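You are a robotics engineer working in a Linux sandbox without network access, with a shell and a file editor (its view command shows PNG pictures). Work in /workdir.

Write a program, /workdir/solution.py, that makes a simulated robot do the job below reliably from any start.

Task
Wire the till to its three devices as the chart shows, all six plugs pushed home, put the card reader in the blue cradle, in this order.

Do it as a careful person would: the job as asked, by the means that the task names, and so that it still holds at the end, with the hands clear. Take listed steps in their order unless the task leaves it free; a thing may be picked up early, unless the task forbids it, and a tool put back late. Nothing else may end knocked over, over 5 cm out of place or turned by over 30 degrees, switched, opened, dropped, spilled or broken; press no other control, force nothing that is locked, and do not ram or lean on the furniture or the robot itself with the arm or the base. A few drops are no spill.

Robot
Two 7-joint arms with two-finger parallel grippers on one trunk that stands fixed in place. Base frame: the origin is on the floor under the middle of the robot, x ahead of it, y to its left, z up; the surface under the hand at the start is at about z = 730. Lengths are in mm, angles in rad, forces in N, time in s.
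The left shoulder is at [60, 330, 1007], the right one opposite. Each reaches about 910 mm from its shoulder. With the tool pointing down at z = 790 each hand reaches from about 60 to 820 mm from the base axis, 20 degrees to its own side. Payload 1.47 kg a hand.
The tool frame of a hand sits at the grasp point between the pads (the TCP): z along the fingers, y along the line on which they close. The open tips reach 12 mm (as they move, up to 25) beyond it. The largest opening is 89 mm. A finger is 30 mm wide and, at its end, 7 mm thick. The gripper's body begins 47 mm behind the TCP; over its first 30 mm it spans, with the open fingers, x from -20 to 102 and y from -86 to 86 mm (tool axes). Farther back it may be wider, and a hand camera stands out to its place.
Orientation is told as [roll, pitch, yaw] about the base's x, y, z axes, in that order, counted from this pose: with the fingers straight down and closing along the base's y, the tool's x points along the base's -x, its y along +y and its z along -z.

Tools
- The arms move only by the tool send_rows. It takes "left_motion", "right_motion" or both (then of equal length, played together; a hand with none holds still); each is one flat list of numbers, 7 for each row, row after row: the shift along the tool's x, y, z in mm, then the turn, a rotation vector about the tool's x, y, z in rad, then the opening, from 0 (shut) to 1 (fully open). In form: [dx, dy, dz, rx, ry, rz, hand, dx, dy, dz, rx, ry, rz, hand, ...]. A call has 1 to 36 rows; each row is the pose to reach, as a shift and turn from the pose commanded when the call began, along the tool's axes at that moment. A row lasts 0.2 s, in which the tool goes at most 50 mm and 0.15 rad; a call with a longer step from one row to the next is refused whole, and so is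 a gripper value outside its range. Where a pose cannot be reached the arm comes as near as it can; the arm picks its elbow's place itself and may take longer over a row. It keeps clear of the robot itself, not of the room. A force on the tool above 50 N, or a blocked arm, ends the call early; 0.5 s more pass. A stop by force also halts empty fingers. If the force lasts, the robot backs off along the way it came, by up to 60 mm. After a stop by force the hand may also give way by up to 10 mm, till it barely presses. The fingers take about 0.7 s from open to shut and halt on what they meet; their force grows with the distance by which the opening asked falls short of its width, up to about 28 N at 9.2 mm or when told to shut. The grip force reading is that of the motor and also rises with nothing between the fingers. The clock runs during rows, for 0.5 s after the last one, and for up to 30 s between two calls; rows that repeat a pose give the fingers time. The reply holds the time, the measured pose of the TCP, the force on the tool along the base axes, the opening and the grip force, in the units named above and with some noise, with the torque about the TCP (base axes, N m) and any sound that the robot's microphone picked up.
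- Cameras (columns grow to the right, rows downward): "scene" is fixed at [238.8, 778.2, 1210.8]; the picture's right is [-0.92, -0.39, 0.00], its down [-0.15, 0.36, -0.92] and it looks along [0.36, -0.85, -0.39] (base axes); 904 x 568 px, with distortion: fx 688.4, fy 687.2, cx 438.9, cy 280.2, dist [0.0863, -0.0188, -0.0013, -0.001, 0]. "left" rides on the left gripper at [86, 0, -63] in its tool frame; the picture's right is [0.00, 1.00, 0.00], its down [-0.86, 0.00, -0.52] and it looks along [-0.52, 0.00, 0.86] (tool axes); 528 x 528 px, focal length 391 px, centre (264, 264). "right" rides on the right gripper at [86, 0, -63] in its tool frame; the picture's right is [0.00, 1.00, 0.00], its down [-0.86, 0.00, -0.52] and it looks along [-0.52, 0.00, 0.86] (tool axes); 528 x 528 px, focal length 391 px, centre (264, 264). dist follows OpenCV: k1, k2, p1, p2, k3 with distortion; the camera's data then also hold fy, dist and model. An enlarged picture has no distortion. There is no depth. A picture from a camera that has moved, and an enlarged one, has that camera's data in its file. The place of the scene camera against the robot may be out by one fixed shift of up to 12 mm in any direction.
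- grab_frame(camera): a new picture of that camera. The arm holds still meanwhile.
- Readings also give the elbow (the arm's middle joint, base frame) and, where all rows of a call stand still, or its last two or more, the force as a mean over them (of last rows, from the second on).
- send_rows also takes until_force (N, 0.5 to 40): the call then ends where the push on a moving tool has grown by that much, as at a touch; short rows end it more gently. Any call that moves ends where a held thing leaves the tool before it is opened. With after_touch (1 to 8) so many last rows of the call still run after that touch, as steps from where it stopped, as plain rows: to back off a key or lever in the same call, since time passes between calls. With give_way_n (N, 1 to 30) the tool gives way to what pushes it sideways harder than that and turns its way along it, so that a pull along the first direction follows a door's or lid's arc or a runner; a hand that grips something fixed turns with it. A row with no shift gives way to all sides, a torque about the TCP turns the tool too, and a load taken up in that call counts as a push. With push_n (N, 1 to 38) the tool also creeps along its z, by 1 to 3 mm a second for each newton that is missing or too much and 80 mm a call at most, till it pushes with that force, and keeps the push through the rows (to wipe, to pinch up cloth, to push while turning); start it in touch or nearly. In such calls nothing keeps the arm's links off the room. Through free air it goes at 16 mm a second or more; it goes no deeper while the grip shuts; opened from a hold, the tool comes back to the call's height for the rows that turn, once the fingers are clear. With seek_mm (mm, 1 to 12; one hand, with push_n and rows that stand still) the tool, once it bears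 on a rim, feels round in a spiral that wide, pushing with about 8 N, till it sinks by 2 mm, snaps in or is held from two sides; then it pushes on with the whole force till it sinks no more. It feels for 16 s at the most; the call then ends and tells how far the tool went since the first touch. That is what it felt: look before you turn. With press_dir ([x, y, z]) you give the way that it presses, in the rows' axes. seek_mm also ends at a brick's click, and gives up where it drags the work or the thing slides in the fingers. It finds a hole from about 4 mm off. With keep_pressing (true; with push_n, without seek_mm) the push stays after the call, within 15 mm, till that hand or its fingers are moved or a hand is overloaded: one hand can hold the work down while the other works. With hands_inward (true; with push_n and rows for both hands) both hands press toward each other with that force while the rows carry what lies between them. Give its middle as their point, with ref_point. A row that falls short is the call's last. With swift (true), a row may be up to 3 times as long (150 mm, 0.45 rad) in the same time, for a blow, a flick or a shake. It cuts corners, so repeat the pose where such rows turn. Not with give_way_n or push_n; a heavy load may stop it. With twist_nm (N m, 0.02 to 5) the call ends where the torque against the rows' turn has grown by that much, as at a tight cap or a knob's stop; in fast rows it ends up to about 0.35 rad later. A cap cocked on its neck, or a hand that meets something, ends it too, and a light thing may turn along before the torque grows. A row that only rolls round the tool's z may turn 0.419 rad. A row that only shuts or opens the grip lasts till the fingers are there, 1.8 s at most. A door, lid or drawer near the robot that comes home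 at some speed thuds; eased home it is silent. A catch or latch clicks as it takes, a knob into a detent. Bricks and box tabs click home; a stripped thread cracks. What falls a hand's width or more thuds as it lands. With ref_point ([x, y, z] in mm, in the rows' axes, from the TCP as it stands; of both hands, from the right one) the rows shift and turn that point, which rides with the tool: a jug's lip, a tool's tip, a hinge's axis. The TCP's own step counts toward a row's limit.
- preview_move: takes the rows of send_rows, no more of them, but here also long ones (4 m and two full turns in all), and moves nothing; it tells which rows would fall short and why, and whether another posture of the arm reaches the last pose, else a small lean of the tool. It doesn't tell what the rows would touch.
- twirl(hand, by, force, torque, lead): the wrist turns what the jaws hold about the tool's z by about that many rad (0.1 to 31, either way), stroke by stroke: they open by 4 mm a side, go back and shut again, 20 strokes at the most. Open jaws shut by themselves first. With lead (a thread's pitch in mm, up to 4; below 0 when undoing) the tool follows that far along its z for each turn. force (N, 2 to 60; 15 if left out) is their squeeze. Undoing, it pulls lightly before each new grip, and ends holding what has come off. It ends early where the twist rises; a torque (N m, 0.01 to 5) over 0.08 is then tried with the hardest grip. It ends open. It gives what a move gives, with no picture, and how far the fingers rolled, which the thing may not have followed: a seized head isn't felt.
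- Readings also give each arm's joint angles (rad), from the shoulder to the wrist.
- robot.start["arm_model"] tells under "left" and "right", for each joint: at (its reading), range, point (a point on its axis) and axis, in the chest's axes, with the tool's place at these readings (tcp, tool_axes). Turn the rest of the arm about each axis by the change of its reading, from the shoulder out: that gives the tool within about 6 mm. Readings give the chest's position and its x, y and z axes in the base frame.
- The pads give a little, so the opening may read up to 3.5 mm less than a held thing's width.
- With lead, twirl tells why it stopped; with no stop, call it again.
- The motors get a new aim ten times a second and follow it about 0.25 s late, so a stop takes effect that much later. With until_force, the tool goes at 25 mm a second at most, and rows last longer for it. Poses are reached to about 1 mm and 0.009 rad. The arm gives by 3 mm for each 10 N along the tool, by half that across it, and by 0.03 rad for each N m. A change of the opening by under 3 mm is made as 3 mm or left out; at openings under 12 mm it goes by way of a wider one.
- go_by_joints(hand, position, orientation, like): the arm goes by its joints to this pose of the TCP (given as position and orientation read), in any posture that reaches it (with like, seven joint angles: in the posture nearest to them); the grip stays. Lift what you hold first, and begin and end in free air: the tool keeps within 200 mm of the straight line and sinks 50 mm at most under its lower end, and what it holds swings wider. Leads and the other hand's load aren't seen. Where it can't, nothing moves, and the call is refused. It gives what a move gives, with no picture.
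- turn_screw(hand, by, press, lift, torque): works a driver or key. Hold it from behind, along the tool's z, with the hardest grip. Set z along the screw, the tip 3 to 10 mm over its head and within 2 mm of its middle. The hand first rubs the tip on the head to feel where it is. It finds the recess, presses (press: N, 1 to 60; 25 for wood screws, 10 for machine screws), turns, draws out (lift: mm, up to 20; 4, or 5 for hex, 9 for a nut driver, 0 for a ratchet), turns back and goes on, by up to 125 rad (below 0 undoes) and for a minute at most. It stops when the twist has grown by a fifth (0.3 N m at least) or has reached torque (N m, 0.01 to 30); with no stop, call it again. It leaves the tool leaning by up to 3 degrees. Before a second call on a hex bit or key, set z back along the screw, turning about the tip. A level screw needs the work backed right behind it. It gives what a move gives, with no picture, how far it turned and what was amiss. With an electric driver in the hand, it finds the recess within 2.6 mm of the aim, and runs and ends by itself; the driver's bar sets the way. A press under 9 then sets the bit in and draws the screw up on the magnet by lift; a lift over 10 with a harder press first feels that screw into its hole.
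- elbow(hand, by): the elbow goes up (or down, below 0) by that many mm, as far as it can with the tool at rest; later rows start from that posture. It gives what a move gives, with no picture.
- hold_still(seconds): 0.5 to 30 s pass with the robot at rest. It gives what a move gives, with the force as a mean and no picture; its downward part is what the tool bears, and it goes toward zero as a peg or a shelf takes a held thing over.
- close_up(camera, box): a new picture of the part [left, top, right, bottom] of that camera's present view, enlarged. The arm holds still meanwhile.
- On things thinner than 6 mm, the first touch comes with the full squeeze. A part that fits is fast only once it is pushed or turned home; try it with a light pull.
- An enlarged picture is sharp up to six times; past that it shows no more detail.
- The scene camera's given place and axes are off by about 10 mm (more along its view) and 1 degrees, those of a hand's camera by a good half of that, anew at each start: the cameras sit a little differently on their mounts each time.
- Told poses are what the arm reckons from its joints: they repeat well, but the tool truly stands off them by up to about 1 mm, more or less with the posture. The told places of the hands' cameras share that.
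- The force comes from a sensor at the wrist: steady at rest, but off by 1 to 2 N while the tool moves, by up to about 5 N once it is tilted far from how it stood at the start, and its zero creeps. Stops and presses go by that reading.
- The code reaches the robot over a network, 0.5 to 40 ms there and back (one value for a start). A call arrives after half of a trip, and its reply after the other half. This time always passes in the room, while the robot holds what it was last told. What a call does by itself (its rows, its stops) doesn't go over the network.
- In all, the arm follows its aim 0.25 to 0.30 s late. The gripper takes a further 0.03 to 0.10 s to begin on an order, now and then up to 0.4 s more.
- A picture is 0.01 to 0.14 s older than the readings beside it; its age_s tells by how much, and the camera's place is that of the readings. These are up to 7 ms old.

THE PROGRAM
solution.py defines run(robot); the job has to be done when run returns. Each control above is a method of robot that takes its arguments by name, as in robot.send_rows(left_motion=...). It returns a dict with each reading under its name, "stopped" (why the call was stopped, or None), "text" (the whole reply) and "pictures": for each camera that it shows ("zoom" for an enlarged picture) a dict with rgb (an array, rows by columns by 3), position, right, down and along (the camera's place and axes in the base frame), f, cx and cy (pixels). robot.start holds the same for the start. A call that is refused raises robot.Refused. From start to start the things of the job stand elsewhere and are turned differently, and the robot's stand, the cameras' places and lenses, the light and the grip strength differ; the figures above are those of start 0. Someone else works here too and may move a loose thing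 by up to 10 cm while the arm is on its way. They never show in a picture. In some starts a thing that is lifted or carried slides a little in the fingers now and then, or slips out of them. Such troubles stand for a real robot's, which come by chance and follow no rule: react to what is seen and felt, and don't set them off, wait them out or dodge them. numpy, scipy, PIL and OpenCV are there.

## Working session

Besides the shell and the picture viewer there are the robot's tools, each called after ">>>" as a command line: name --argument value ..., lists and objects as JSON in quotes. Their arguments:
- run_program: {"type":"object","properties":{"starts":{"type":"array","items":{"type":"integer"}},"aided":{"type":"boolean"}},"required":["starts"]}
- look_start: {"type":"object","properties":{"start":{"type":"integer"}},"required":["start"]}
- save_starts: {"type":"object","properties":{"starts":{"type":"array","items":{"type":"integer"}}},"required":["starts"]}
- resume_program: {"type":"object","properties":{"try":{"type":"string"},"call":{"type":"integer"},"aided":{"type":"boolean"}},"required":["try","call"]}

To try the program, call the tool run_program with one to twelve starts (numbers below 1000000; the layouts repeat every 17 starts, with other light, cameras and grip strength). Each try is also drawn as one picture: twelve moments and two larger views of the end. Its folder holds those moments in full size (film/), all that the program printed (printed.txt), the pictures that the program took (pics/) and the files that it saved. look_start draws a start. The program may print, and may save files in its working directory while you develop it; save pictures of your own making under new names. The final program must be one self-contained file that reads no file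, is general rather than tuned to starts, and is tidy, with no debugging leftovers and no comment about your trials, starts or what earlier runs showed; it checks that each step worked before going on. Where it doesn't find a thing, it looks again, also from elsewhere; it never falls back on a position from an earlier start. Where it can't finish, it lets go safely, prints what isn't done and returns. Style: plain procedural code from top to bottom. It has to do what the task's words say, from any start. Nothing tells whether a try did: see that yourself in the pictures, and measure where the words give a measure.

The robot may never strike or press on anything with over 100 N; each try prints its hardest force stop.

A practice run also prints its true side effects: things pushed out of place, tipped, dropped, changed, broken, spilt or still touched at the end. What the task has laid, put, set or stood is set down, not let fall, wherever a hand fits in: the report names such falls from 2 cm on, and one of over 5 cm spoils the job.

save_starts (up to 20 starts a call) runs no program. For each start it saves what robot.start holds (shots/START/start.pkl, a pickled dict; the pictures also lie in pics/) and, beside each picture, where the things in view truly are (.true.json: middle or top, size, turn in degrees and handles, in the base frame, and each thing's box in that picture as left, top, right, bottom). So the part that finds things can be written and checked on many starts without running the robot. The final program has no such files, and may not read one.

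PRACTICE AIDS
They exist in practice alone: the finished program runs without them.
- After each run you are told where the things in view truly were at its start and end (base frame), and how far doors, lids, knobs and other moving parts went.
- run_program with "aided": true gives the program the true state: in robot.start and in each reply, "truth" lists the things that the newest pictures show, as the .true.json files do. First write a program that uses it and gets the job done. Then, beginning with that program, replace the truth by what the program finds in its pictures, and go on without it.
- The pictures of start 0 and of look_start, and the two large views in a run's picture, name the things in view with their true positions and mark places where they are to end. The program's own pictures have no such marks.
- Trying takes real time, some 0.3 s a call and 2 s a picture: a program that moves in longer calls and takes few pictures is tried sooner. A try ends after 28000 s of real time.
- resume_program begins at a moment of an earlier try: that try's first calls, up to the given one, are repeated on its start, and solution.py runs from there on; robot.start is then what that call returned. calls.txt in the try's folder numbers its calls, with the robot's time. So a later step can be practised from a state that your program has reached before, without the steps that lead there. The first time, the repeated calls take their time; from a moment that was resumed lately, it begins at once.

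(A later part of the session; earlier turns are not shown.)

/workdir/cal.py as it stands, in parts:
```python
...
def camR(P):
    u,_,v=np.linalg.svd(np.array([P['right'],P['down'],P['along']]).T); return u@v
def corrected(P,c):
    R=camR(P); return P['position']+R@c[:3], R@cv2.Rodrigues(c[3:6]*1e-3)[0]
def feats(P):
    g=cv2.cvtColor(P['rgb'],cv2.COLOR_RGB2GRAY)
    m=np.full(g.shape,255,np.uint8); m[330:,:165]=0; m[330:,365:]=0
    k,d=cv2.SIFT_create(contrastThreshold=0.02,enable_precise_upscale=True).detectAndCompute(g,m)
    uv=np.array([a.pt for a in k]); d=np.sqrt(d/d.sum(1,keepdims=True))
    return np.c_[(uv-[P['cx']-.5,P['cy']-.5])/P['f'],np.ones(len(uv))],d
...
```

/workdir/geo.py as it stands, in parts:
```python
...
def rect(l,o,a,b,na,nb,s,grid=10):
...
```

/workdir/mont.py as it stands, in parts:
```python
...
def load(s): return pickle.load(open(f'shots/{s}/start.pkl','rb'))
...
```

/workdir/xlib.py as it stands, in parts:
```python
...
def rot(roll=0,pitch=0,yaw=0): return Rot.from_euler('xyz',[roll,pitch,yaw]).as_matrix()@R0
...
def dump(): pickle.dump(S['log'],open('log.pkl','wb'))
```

View /workdir/v/a.png

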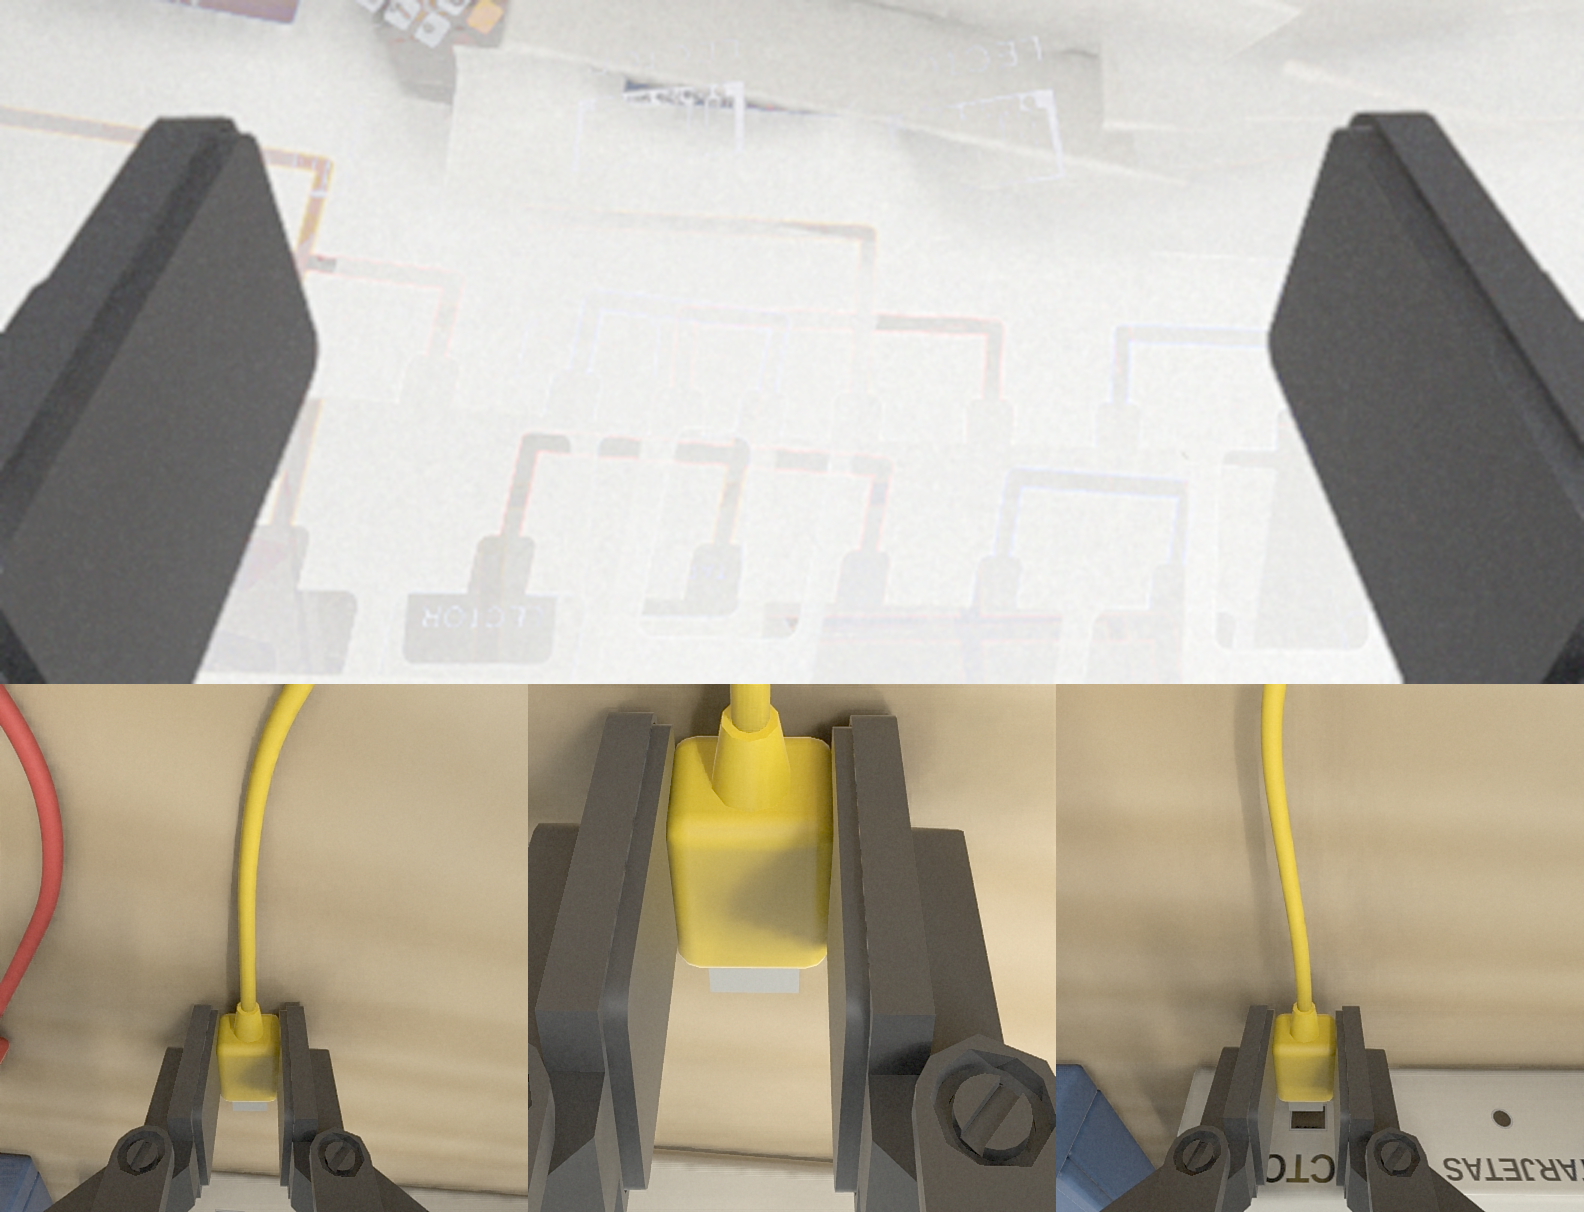

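```bash
cd /workdir && cat > t_fing.py <<'E'
import pickle,glob,time,numpy as np
__name__='x'
exec(open('cal.py').read())
from scipy import ndimage as ndi
C=pickle.load(open('cal005.pkl','rb'))
D={}
for d in sorted(glob.glob('runs/005_*')):
    L=pickle.load(open(d+'/log.pkl','rb'))
    for h in ('left','right'):
        S_=[l for l in L if l['hand']==h]
        Ps=[l['pic'] for l in S_]
        P=Ps[0]; r=S_[0]['last']; p=np.array(r[h+'_position']); R=rot(*r[h+'_orientation'])
        print(d[-2:],h,P['f'],P['cx'],[l['last'][h+'_gripper_width'] for l in S_[:4]],(R.T@(P['position']-p)).round(2),(R.T@camR(P))[:,2].round(4),P.get('age_s'),list(P.keys()) if not D else '')
        g=np.array([P['rgb'].mean(2) for P in Ps]); mx=np.sort(g,0)[-2]
        D[d[-2:],h]=dict(mx=mx,Ps=Ps)
ims=[cv2.resize(np.clip(v['mx'][290:],0,255).astype('u1'),None,fx=.8,fy=.8) for v in D.values()]
cv2.imwrite('v/a.png',np.vstack([np.hstack(ims[i:i+4]) for i in range(0,16,4)]))
E
python t_fing.py
```

```text
18 left 391.0 264.0 [88.8, 88.8, 88.8, 88.8] [ 85.88   0.77 -63.55] [-0.5174  0.0018  0.8558] 0.048 ['position', 'right', 'down', 'along', 'f', 'cx', 'cy', 'age_s', 'rgb']
18 right 391.0 264.0 [88.8, 88.8, 88.8, 88.8] [ 86.77  -0.41 -63.7 ] [-0.5172  0.002   0.8559] 0.035 
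20 left 391.0 264.0 [88.7, 88.7, 88.7, 88.7] [ 86.16   0.4  -63.67] [-0.5186  0.0012  0.855 ] 0.026 
20 right 391.0 264.0 [88.7, 88.7, 88.7, 88.7] [ 86.4   -0.47 -63.56] [-0.5187  0.0019  0.855 ] 0.038 
21 left 391.0 264.0 [88.9, 88.9, 88.9, 88.9] [ 85.93   0.37 -63.35] [-5.186e-01 -5.000e-04  8.550e-01] 0.038 
21 right 391.0 264.0 [88.9, 88.9, 88.9, 88.9] [ 8.658e+01 -7.000e-02 -6.365e+01] [-5.166e-01 -6.000e-04  8.562e-01] 0.036 
23 left 391.0 264.0 [88.7, 88.7, 88.7, 88.7] [ 86.19   0.27 -63.57] [-5.181e-01 -5.000e-04  8.553e-01] 0.104 
23 right 391.0 264.0 [88.7, 88.7, 88.7, 88.7] [ 86.34  -0.58 -63.53] [-5.188e-01 -5.000e-04  8.549e-01] 0.095 
27 left 391.0 264.0 [88.9, 88.9, 88.9, 88.9] [ 85.9    0.34 -63.32] [-5.162e-01  6.000e-04  8.565e-01] 0.049 
27 right 391.0 264.0 [88.9, 88.9, 88.9, 88.9] [ 86.81   0.18 -63.39] [-0.5165 -0.0012  0.8563] 0.036 
28 left 391.0 264.0 [88.8, 88.8, 88.8, 88.8] [ 86.79   0.54 -63.61] [-5.17e-01 -1.00e-04  8.56e-01] 0.047 
28 right 391.0 264.0 [88.8, 88.8, 88.8, 88.8] [ 86.83  -0.38 -63.39] [-0.5176  0.0014  0.8556] 0.045 
30 left 391.0 264.0 [88.9, 88.9, 88.9, 88.9] [ 86.5    0.33 -63.61] [-0.5174 -0.001   0.8557] 0.047 
30 right 391.0 264.0 [88.9, 88.9, 88.9, 88.9] [ 86.41  -0.27 -63.33] [-0.5183 -0.0031  0.8552] 0.045 
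32 left 391.0 264.0 [88.8, 88.8, 88.8, 88.8] [ 85.85  -0.18 -63.32] [-0.5167  0.0011  0.8562] 0.043 
32 right 391.0 264.0 [88.8, 88.8, 88.8, 88.8] [ 85.75   1.16 -63.49] [-5.164e-01 -3.000e-04  8.564e-01] 0.026 
```

View /workdir/v/a.png

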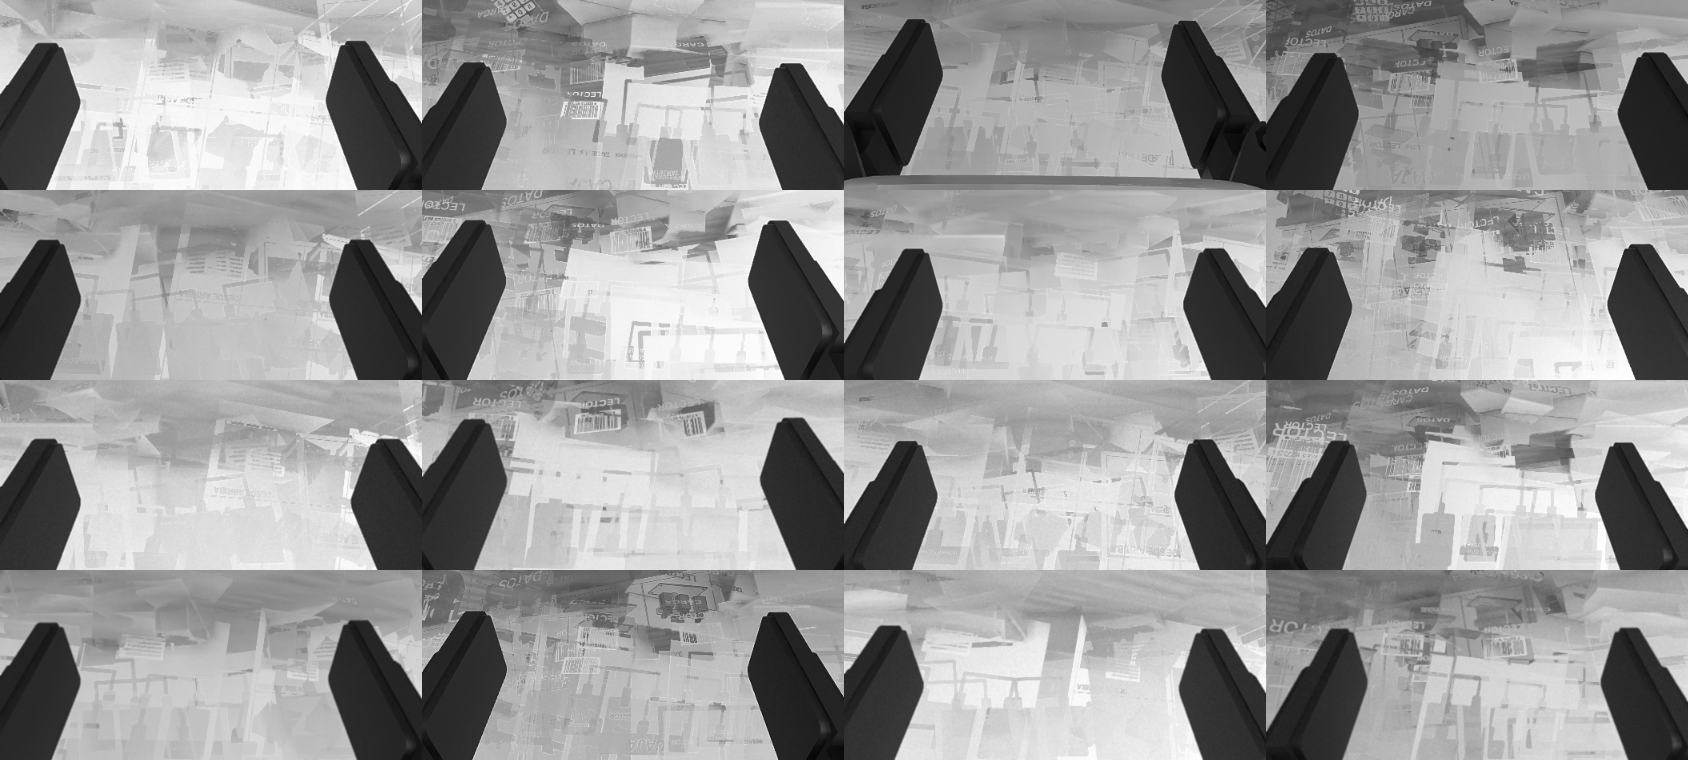

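```bash
cd /workdir && cat > t_fing2.py <<'E'
import pickle,glob,time,numpy as np
__name__='x'
exec(open('cal.py').read())
from scipy import ndimage as ndi
C=pickle.load(open('cal005.pkl','rb'))
D={}
for d in sorted(glob.glob('runs/005_*')):
    L=pickle.load(open(d+'/log.pkl','rb'))
    for h in ('left','right'):
        Ps=[l['pic'] for l in L if l['hand']==h]
        g=np.array([P['rgb'].mean(2) for P in Ps]); D[d[-2:],h]=dict(mx=np.sort(g,0)[-3:].mean(0),Ps=Ps)
CAM_T=np.array([86.2,0,-63.3])
def edges(m):
    zb,xf,xo,yo,zt,xt=m; w=44.4; out=[]
    for s in (-1,1):
        out+=[([9,s*w,zb],[-10,s*w,zb]),([xf,s*w,6],[xf,s*w,-14]),([xo,s*yo,10],[xo,s*yo,2]),([xt,s*47,zt],[xt,s*49.5,zt])]
    return np.array(out,float)
def pr(X,c):
    d=(X-CAM_T-CAM_R@c[:3])@(CAM_R@cv2.Rodrigues(c[3:6]*1e-3)[0]); return 263.5+391*d[...,:2]/d[...,2:]
def lines(m,c):
    E=pr(edges(m),c); t=E[:,1]-E[:,0]; n=np.c_[t[:,1],-t[:,0]]/np.linalg.norm(t,axis=1)[:,None]
    cen=pr(np.array([[3,s*46,0.] for s in (-1,1) for k in range(4)]),c)
    n*=np.sign(np.sum(n*(E.mean(1)-cen),1))[:,None]
    return E,n
def find(img,m,c,rng):
    E,n=lines(m,c); out=[]
    g=cv2.GaussianBlur(img.astype('f4'),(0,0),.7)
    for k in range(len(E)):
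        N=int(np.linalg.norm(E[k,1]-E[k,0])/2)+2
        p=E[k,0]+np.linspace(0,1,N)[:,None]*(E[k,1]-E[k,0]); s=np.arange(-rng,rng+.01,.25)
        q=p[:,None]+s[:,None]*n[k]
        v=ndi.map_coordinates(g,[q[...,1],q[...,0]],order=1,mode='nearest')
        dv=ndi.gaussian_filter1d(v,2.5,axis=1,order=1)
        sc=dv/(ndi.minimum_filter1d(v,17,axis=1)+15)
        i=sc.argmax(1)
        for a,j in enumerate(i):
            if 10<j<len(s)-11 and 3<q[a,j,0]<524 and q[a,j,1]<505:
                w=np.maximum(dv[a,j-10:j+11]-.3*dv[a,j-10:j+11].max(),0); out.append([k,*(w@q[a,j-10:j+11]/w.sum())])
    return np.array(out)
def fres(m,c,pts):
    E,n=lines(m,c); k=pts[:,0].astype(int); return np.sum((pts[:,1:]-E[k,0])*n[k],1)
m=np.array([11.5,-15,15,50,12,15.])
for key,v in D.items():
    c=C[key].copy()
    for rng in (20,10,6):
        pts=find(v['mx'],m,c,rng)
        c=least_squares(lambda c:np.r_[fres(m,c,pts),(c-C[key])/[2,2,2,2,2,2]],c,loss='soft_l1',f_scale=1).x
    v['pts']=pts; v['c']=c
K=list(D)
for it in range(2):
    def res(x):
        return np.concatenate([np.r_[fres(x[:6],x[6+7*i:13+7*i],D[k]['pts'])-x[12+7*i],(x[6+7*i:12+7*i]-C[k])/[10,10,10,15,15,8],x[12+7*i]/.5] for i,k in enumerate(K)])
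    s=least_squares(res,np.r_[m,np.concatenate([np.r_[D[k]['c'][:6],0] for k in K])],loss='soft_l1',f_scale=.3)
    m=s.x[:6]; print(m.round(2))
    for i,k in enumerate(K):
        D[k]['c']=s.x[6+7*i:13+7*i]; D[k]['pts']=find(D[k]['mx'],m,D[k]['c'],6)
for k in K:
    v=D[k]; r=fres(m,v['c'],v['pts'])-v['c'][6]
    print(k,len(r),np.median(abs(r)).round(2),v['c'].round(1),(v['c'][:6]-C[k]).round(1))
ims=[]
for k in K[:2]+K[9:10]:
    v=D[k]; im=cv2.cvtColor(cv2.resize((255*(v['mx'][300:]/255)**.6).astype('u1'),None,fx=3,fy=3,interpolation=cv2.INTER_CUBIC),cv2.COLOR_GRAY2BGR)
    for a,b in lines(m,v['c'])[0]: cv2.line(im,*[tuple(((p-[0,300])*3+1).round().astype(int)) for p in (a,b)],(0,0,255),1)
    ims.append(im)
cv2.imwrite('v/a.png',np.vstack(ims[1:]))
E
time python t_fing2.py
```

```text
[ 10.34 -14.71  16.01  50.71  15.98  10.17]/workdir/t_fing2.py:38: RuntimeWarning: invalid value encountered in divide
  w=np.maximum(dv[a,j-10:j+11]-.3*dv[a,j-10:j+11].max(),0); out.append([k,*(w@q[a,j-10:j+11]/w.sum())])
Traceback (most recent call last):
  File "/workdir/t_fing2.py", line 53, in <module>
    s=least_squares(res,np.r_[m,np.concatenate([np.r_[D[k]['c'][:6],0] for k in K])],loss='soft_l1',f_scale=.3)
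ValueError: Residuals are not finite in the initial point.

real	0m7.220s
user	0m10.669s
sys	0m0.171s
```

View /workdir/v/a.png

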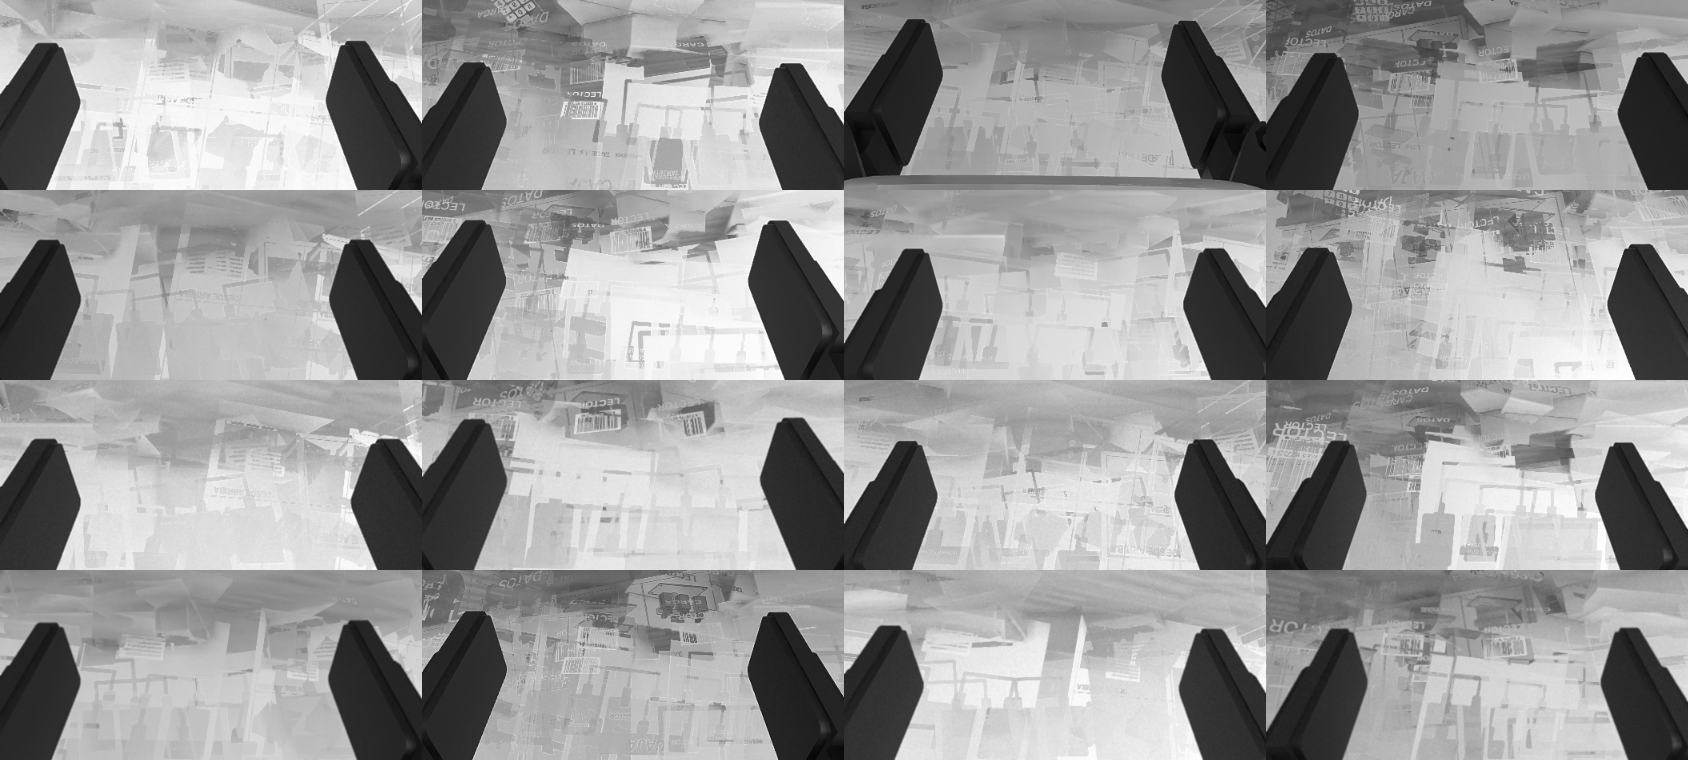

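```bash
cd /workdir && sed -i 's/if 10<j<len(s)-11 and/if dv[a,j]>.5 and 10<j<len(s)-11 and/; s/\[xt,s\*47,zt\],\[xt,s\*49.5,zt\]/[xo,s*47,zt],[xo,s*49.5,zt]/; s/\[xo,s\*yo,10\],\[xo,s\*yo,2\]/[xo,s*yo,10],[xo+xt,s*yo,0]/; s/m=np.array(\[11.5,-15,15,50,12,15.\])/m=np.array([10.5,-14.7,15.5,50.6,12,0.])/; s/for it in range(2)/for it in range(3)/' t_fing2.py && time python t_fing2.py
```

```text
[ 10.67 -14.35  15.32  51.71  12.58   0.19]
[ 10.81 -14.32  15.5   51.65  11.73   0.06]
[ 10.9  -14.32  15.68  51.52  10.2    0.07]
('18', 'left') 185 0.05 [ 3.2  2.5  1.4 -1.2  0.6  7.1  0. ] [-1.2 -0.3 -0.4  1.2  3.8 -0.3]
('18', 'right') 159 0.07 [  1.8  -1.5   3.7  18.3 -13.2  -0.2   0.1] [ 0.8 -0.3  1.1  1.9 -2.5  2.5]
('20', 'left') 160 0.05 [  2.2   6.5 -12.2 -10.7  -7.9  -4.4   0. ] [-0.7  1.   0.8  2.1  0.5 -0.2]
('20', 'right') 174 0.06 [ -2.9  -0.4   7.8 -12.   -5.9   2.4   0.1] [-1.6 -1.6  0.7 -2.   0.9  2. ]
('21', 'left') 177 0.04 [ 1.3  1.2  2.2  7.9  6.6 -0.5 -0. ] [-0.2 -1.1  0.4  1.9  1.1 -0.1]
('21', 'right') 42 0.69 [ 4.4  7.7 -1.7  6.4 30.7 25.4 -2.1] [-4.1  1.1 -1.8 -0.2 34.2 31.7]
('23', 'left') 163 0.06 [-3.7 -2.5 -1.4  7.7  6.7 -0.2 -0. ] [ 1.5  5.5 -3.5 -2.3  3.4 -2.2]
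('23', 'right') 171 0.05 [ 0.6 -1.6  6.2 -9.7 -6.7 12.9  0.1] [ 1.7 -0.7  1.   0.5 -6.2 -0.3]
('27', 'left') 166 0.06 [-1.9  0.3 11.4  5.3  2.9 -0.4  0. ] [-0.6 -0.5  0.4  0.3  4.8  1.2]
('27', 'right') 191 0.06 [-1.1  4.8  4.5  4.6  8.5  2.7 -0. ] [-0.3 -0.1  0.6  3.9 -1.3 -0.2]
('28', 'left') 160 0.04 [ 1.3 -4.1 -2.8  1.8 -9.   7.4 -0. ] [-1.  -3.6  0.7 -2.3  4.6  1.1]
('28', 'right') 39 0.54 [ -7.9  -0.9 -13.1   5.  -10.4 -11.3  -0.5] [  1.4   2.4  -6.2   1.2 -17.  -12.1]
('30', 'left') 174 0.04 [ 1.6 -0.2  2.2 -0.2  8.3  5.9 -0.2] [ 0.   0.4 -0.5  2.8 -2.8 -1.7]
('30', 'right') 183 0.08 [ 2.   1.5 -0.4 -7.6  0.3 -3.   0.2] [ 2.2  0.1  1.1  1.3 -5.3 -0.9]
('32', 'left') 169 0.04 [  2.5  -1.1   5.6   0.5 -11.9  -7.2  -0.1] [ 0.5  1.2 -0.3  3.9  1.1 -0.9]
('32', 'right') 164 0.05 [ -0.7  -3.9  -5.1   1.8 -12.4   6.4  -0.3] [ 1.2 -1.5  1.   2.2 -1.6  1.8]
real	0m9.364s
user	0m14.440s
sys	0m0.218s
```

View /workdir/v/a.png

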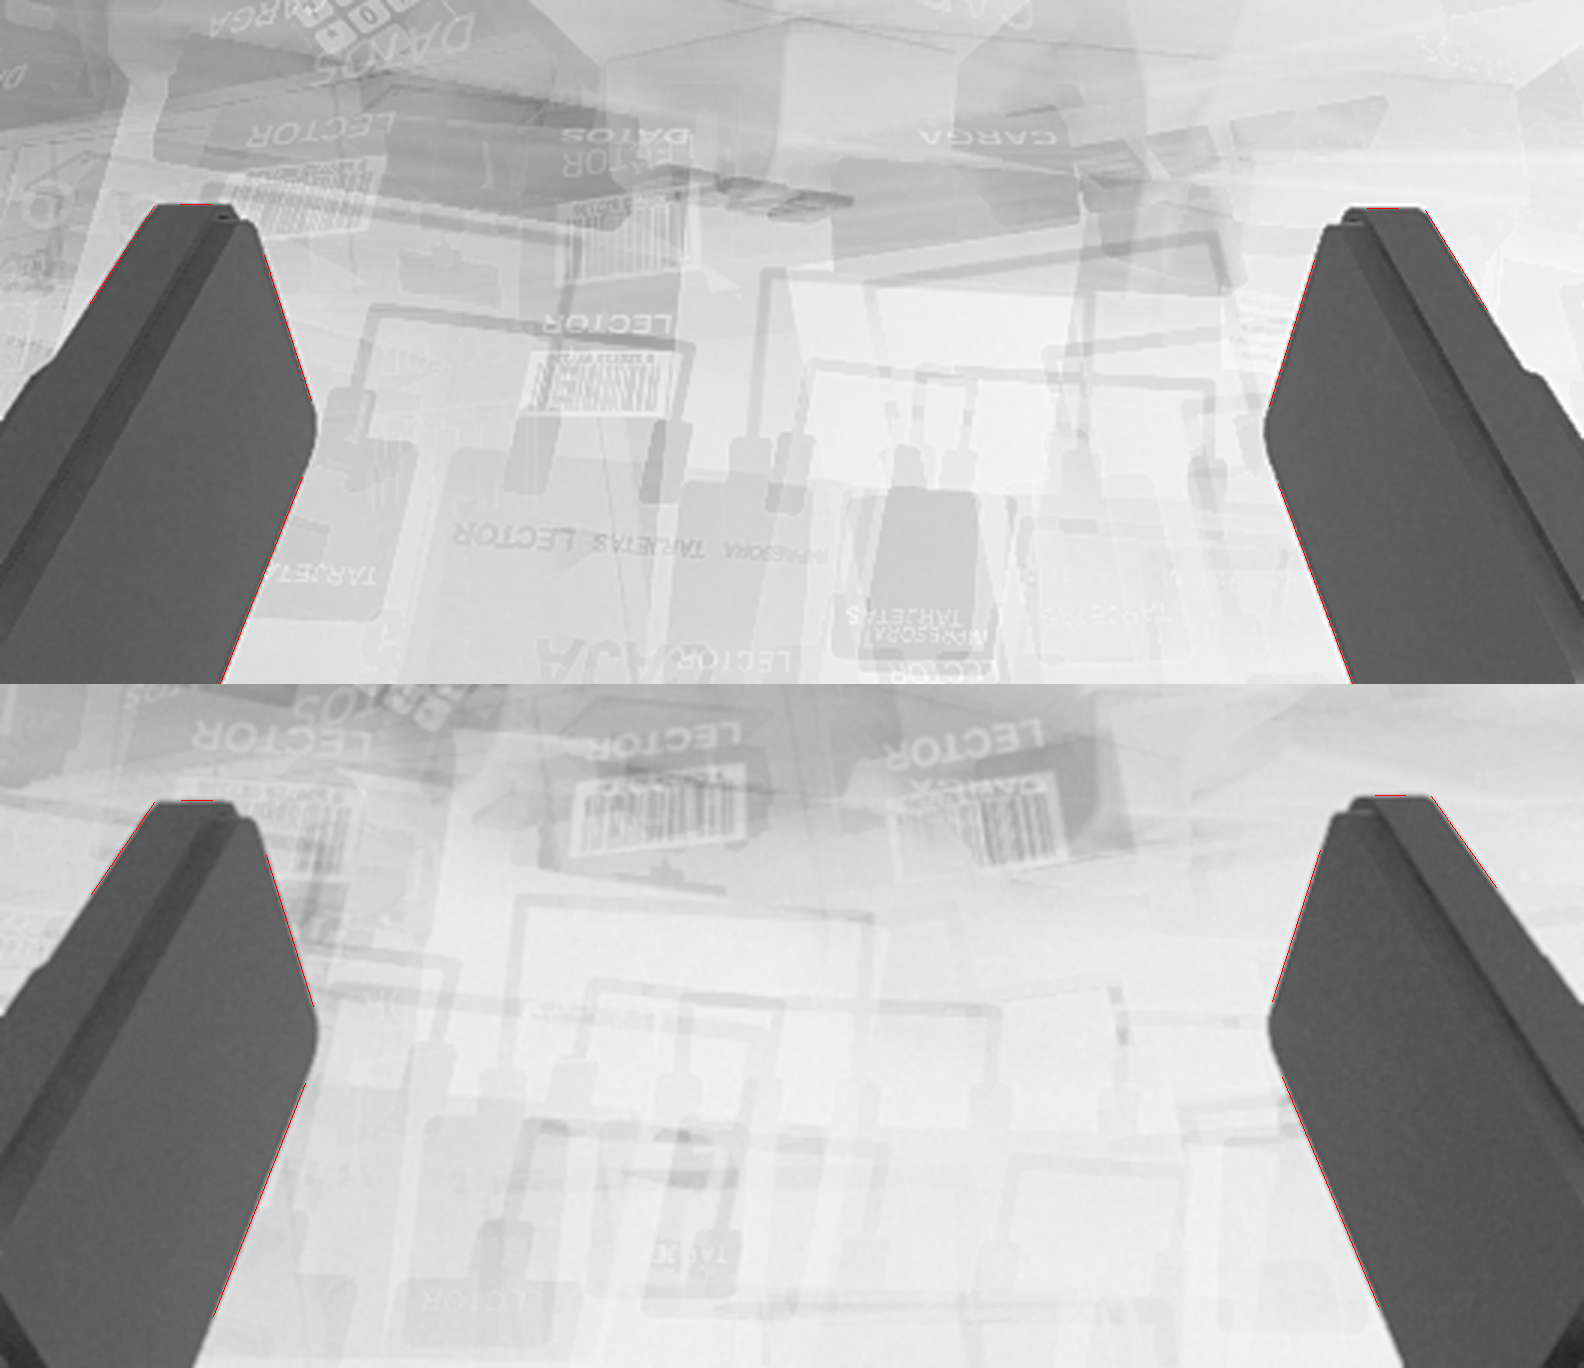

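```bash
cd /workdir && python - <<'E'
s=open('t_fing2.py').read()
a=s.index('m=np.array([10.5'); 
open('t_fing3.py','w').write(s[:a]+'''
m=np.array([10.85,-14.32,15.4,51.6,11.0,0.])
def solve(v,m,c0=None):
    c=np.zeros(7) if c0 is None else c0
    for rng in ((40,30,20,10,6,5) if c0 is None else (5,)):
        pts=find(v['mx'],m,c,rng)
        s=least_squares(lambda c:np.r_[fres(m,c,pts)-c[6],c/[6,6,6,10,10,10,.2]*rng/25],c,loss='soft_l1',f_scale=rng/25); c=s.x
    v['pts']=pts; v['c']=c
    return np.sqrt(np.diag(np.linalg.inv(s.jac.T@s.jac)))*.15
for k,v in D.items():
    sd=solve(v,m); r=fres(m,v['c'],v['pts'])-v['c'][6]
    print(k,len(r),np.median(abs(r)).round(2),v['c'].round(1),(v['c'][:6]-C[k]).round(1))
print(sd.round(2))
# joint with SIFT
def pairs_of(Ps,c):
    F=[feats(P) for P in Ps]; pairs=[]
    for i in range(len(Ps)):
        for j in range(i):
            mm=cv2.BFMatcher().knnMatch(F[i][1],F[j][1],k=2)
            mm=[(a.queryIdx,a.trainIdx) for a,b in mm if a.distance<.75*b.distance]
            if len(mm)>=8:
                mm=np.array(mm); p=(i,j,F[i][0][mm[:,0]],F[j][0][mm[:,1]]); r=epi(Ps,[p],c); ok=abs(r)<4
                if ok.sum()>=8: pairs.append((i,j,p[2][ok],p[3][ok]))
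    return pairs
def epi(Ps,pairs,c):
    C=[corrected(P,c) for P in Ps]; out=[]
    for i,j,a,b in pairs:
        ra=a@C[i][1].T; rb=b@C[j][1].T; t=C[j][0]-C[i][0]
        na=np.cross(t,ra); nb=np.cross(t,rb)
        out.append(391*np.sum(na*rb,1)/np.sqrt(np.sum((na@C[j][1])[:,:2]**2,1)+np.sum((nb@C[i][1])[:,:2]**2,1)))
    return np.concatenate(out)
for k,v in list(D.items())[8:11]:
    v['pairs']=pairs_of(v['Ps'],v['c'])
    print(k,' '.join('%d%d:%d %.1f/%.1f'%(p[0],p[1],len(p[2]),np.median(r:=epi(v['Ps'],[p],v['c'])),np.median(abs(r-np.median(r)))) for p in v['pairs']))
pickle.dump({k:v['c'][:6] for k,v in D.items()},open('fing005.pkl','wb'))
''')
E
time python t_fing3.py
```

```text
('18', 'left') 184 0.06 [ 3.1  2.5  1.6 -2.   0.8  6.9  0.3] [-1.3 -0.4 -0.2  0.3  4.  -0.5]
('18', 'right') 160 0.11 [  1.9  -2.    4.   13.  -14.2   0.4   0.3] [ 0.9 -0.7  1.4 -3.3 -3.5  3. ]
('20', 'left') 160 0.08 [  2.2   6.7 -12.1  -9.5  -7.9  -4.4   0.2] [-0.7  1.2  0.9  3.4  0.4 -0.2]
('20', 'right') 176 0.08 [ -3.   -0.7   8.1 -15.1  -5.4   2.4   0.3] [-1.7 -1.8  0.9 -5.1  1.4  2.1]
('21', 'left') 176 0.07 [ 1.4  1.   2.4  5.8  6.2 -0.5  0.2] [-0.1 -1.2  0.6 -0.3  0.8 -0. ]
('21', 'right') 182 0.08 [ 1.3  6.8 -0.5  8.9  6.2 -2.9  0.3] [-7.3  0.2 -0.6  2.3  9.7  3.4]
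('23', 'left') 164 0.08 [-3.7 -2.8 -1.1  4.3  6.9  0.2  0.2] [ 1.5  5.2 -3.2 -5.6  3.5 -1.8]
('23', 'right') 172 0.09 [  0.6  -1.9   6.4 -12.9  -7.3  13.2   0.4] [ 1.8 -1.   1.3 -2.8 -6.8 -0. ]
('27', 'left') 166 0.1 [-1.9  0.1 11.7  1.4  3.1 -0.5  0.2] [-0.7 -0.8  0.7 -3.6  4.9  1.1]
('27', 'right') 191 0.07 [-1.1  4.7  4.7  3.6  8.6  2.7  0.2] [-0.4 -0.1  0.8  2.9 -1.3 -0.2]
('28', 'left') 162 0.06 [ 1.2 -4.5 -2.4 -3.2 -8.6  7.2  0.1] [-1.1 -4.1  1.  -7.2  5.1  0.9]
('28', 'right') 158 0.08 [-1.7 -5.8 -7.1  0.1 -0.3 -6.1  0.1] [ 7.6 -2.4 -0.2 -3.7 -7.  -6.8]
('30', 'left') 175 0.06 [ 1.7 -0.3  2.4 -2.   7.6  6.   0. ] [ 0.1  0.3 -0.3  1.  -3.5 -1.5]
('30', 'right') 183 0.09 [ 2.1  1.5 -0.3 -8.3  0.1 -2.9  0.3] [ 2.2  0.1  1.2  0.6 -5.5 -0.9]
('32', 'left') 170 0.07 [  2.5  -1.3   5.8  -2.3 -11.8  -7.3   0.1] [ 0.5  1.  -0.1  1.2  1.2 -1.1]
('32', 'right') 164 0.08 [ -0.6  -4.2  -4.8  -1.4 -12.6   6.6  -0.1] [ 1.2 -1.8  1.2 -0.9 -1.8  2.1]
[0.14 0.17 0.07 1.67 0.96 0.41 0.02]
('27', 'left') 10:28 0.2/0.6 20:57 0.7/0.2 21:39 0.8/0.3 32:22 -0.4/0.1 40:8 0.6/0.1 42:26 0.2/0.1 43:30 -0.4/0.3 52:9 -0.6/0.5 53:14 0.1/0.2 54:11 -0.8/0.2 63:9 0.3/0.1 64:9 -0.2/1.2 65:59 -0.3/0.2 72:13 -0.6/0.7 73:27 0.8/0.2 74:43 -0.5/0.7 75:50 -0.5/0.4 76:25 0.8/0.4 81:19 -0.3/0.2 82:24 0.5/0.3 83:24 0.4/0.5 84:13 1.0/0.4
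('27', 'right') 10:80 -0.1/0.2 20:123 -0.2/0.2 21:72 -0.4/0.3 30:9 0.3/0.4 31:13 -0.0/0.5 32:63 0.4/0.2 40:24 -0.4/0.2 41:11 0.2/0.6 42:56 -0.1/0.2 43:68 0.6/0.3 50:34 -0.5/0.2 51:22 -0.2/0.4 52:37 -0.3/0.3 53:57 0.7/0.4 54:49 0.1/0.2 60:42 -0.2/0.3 61:40 0.1/0.7 62:60 -0.3/0.3 63:25 0.4/0.4 64:73 -0.4/0.3 65:80 -0.4/0.3 70:66 0.5/0.3 71:24 0.3/0.7 72:81 0.4/0.3 73:20 0.7/0.5 74:37 0.1/0.3 75:43 0.1/0.5 76:50 0.3/0.5 80:71 -0.3/0.3 81:161 -0.0/0.3 82:56 -0.5/0.5 84:15 -0.6/0.7 85:15 -0.1/0.2 86:27 -0.1/0.5 87:22 0.4/0.6
('28', 'left') 10:34 -0.7/0.4 20:38 0.5/0.2 21:21 -1.1/0.5 32:8 -0.4/0.2 40:21 1.0/0.1 41:12 0.0/1.1 42:48 0.1/0.2 43:23 -0.8/0.3 52:10 -0.3/0.1 53:9 0.6/1.0 54:9 -1.1/0.3 62:12 -2.4/1.1 64:10 -1.2/0.7 65:40 0.4/0.2 72:8 -1.0/0.3 73:21 -0.7/0.8 74:29 -0.6/0.6 75:30 0.3/0.7 76:37 -0.4/0.4 81:13 -0.2/0.4 82:8 -1.3/0.7 83:26 -0.7/0.6 84:27 -1.3/0.4
real	0m3.521s
user	0m4.224s
sys	0m0.221s
```

```bash
cd /workdir && python - <<'E'
__name__='x'
exec(open('geo.py').read())
print([(l['name'],l['hand']) for l in L2])
import json
T=[t for t in L2[0]['r'].get('truth',[]) if 'cradle' in t['name']]; print(T)
yc=-165
for t in json.load(open('shots/0/pics/000_scene.true.json')) if 0 else []: print(t)
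import glob
for s in range(17):
    f=glob.glob(f'shots/{s}/pics/*scene.true.json')[0]; J=json.load(open(f)); J=J if isinstance(J,list) else J.get('things',J)
    print(s,[(t['top'],t['yaw']) for t in J if 'cradle' in t['name']],end='; ')
E
```

```text
[('sock-275', 'right'), ('sockz-275', 'right'), ('sock-165', 'right'), ('sockz-165', 'right'), ('sock-70', 'right'), ('sockz-70', 'right'), ('sock20', 'left'), ('sockz20', 'left'), ('sock110', 'left'), ('sockz110', 'left'), ('sock320', 'left'), ('sockz320', 'left'), ('plug', 'left'), ('plugz', 'left'), ('plug', 'left'), ('plugz', 'left'), ('plug', 'right'), ('plugz', 'right'), ('plug', 'right'), ('plugz', 'right'), ('plug', 'right'), ('plugz', 'right'), ('plug', 'right'), ('plugz', 'right')]
[{'name': 'blue cradle', 'top': [743.0, -165.0, 760.0], 'size': [66.0, 132.0], 'yaw': -90.0}]
0 [([743.0, -165.0, 760.0], -90.0)]; 1 [([743.0, -265.0, 760.0], -90.0)]; 2 [([743.0, -165.0, 760.0], -90.0)]; 3 [([793.0, -215.0, 760.0], -90.0)]; 4 [([743.0, -215.0, 760.0], -90.0)]; 5 [([743.0, -165.0, 760.0], -90.0)]; 6 [([743.0, 35.0, 760.0], -90.0)]; 7 [([793.0, -215.0, 760.0], -90.0)]; 8 [([743.0, -165.0, 760.0], -90.0)]; 9 [([743.0, -65.0, 760.0], -90.0)]; 10 [([743.0, -165.0, 760.0], -90.0)]; 11 [([793.0, -215.0, 760.0], -90.0)]; 12 [([743.0, -115.0, 760.0], -90.0)]; 13 [([793.0, -65.0, 760.0], -90.0)]; 14 [([793.0, -115.0, 760.0], -90.0)]; 15 [([793.0, -115.0, 760.0], -90.0)]; 16 [([793.0, -265.0, 760.0], -90.0)]; 
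```

```bash
cd /workdir && python - <<'E'
__name__='x'
exec(open('geo.py').read())
ims=[]
for n,y in (('sockz-275',-295),('sockz-165',-165),('sockz-70',-25),('sockz20',50),('sockz110',125),('sockz320',340)):
    l=N[n]; print(l['pic']['f'],np.linalg.norm(l['pic']['position']-[655,y,754]))
    im=rect(l,[655,y+12,763],[0,-1,0],[0,0,-1],24,18,.05,0); ims.append((255*(im/255)**.7).astype('u1'))
    g=im.mean(2); print(n,g[170:190].mean(0)[60:160:5].round().astype(int))
cv2.imwrite('v/a.png',np.vstack([np.hstack(ims[:3]),np.hstack(ims[3:])])[:,:,::-1])
E
```

```text
1172.9 186.9169869220024
sockz-275 [ 79  79  81  80  80  80  81  80  80  70 112 125  99  23  27  28  29  29
  29  28]
1172.9 185.61629777581493
sockz-165 [67 66 67 64 66 67 67 66 66 65 65 66 66 66 65 66 64 65 63 73]
1172.9 190.95407824919582
sockz-70 [0 0 0 0 0 0 0 0 0 0 0 0 0 0 0 0 0 0 0 0]
1172.9 188.44845449087666
sockz20 [137 130 129 129 129 129 129 130 130 130 129 130 130 130 130 130 129 130
 131 118]
1172.9 186.221507887784
sockz110 [138 139 131 116 119 106  57  31  32  32  32  32  33  32  32  32  32  32
  31  32]
1172.9 185.07455254572412
sockz320 [ 43  43  43  43  41  69 127 130 101  47  33  35  35  34  33  33  34  34
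  34  33]
```

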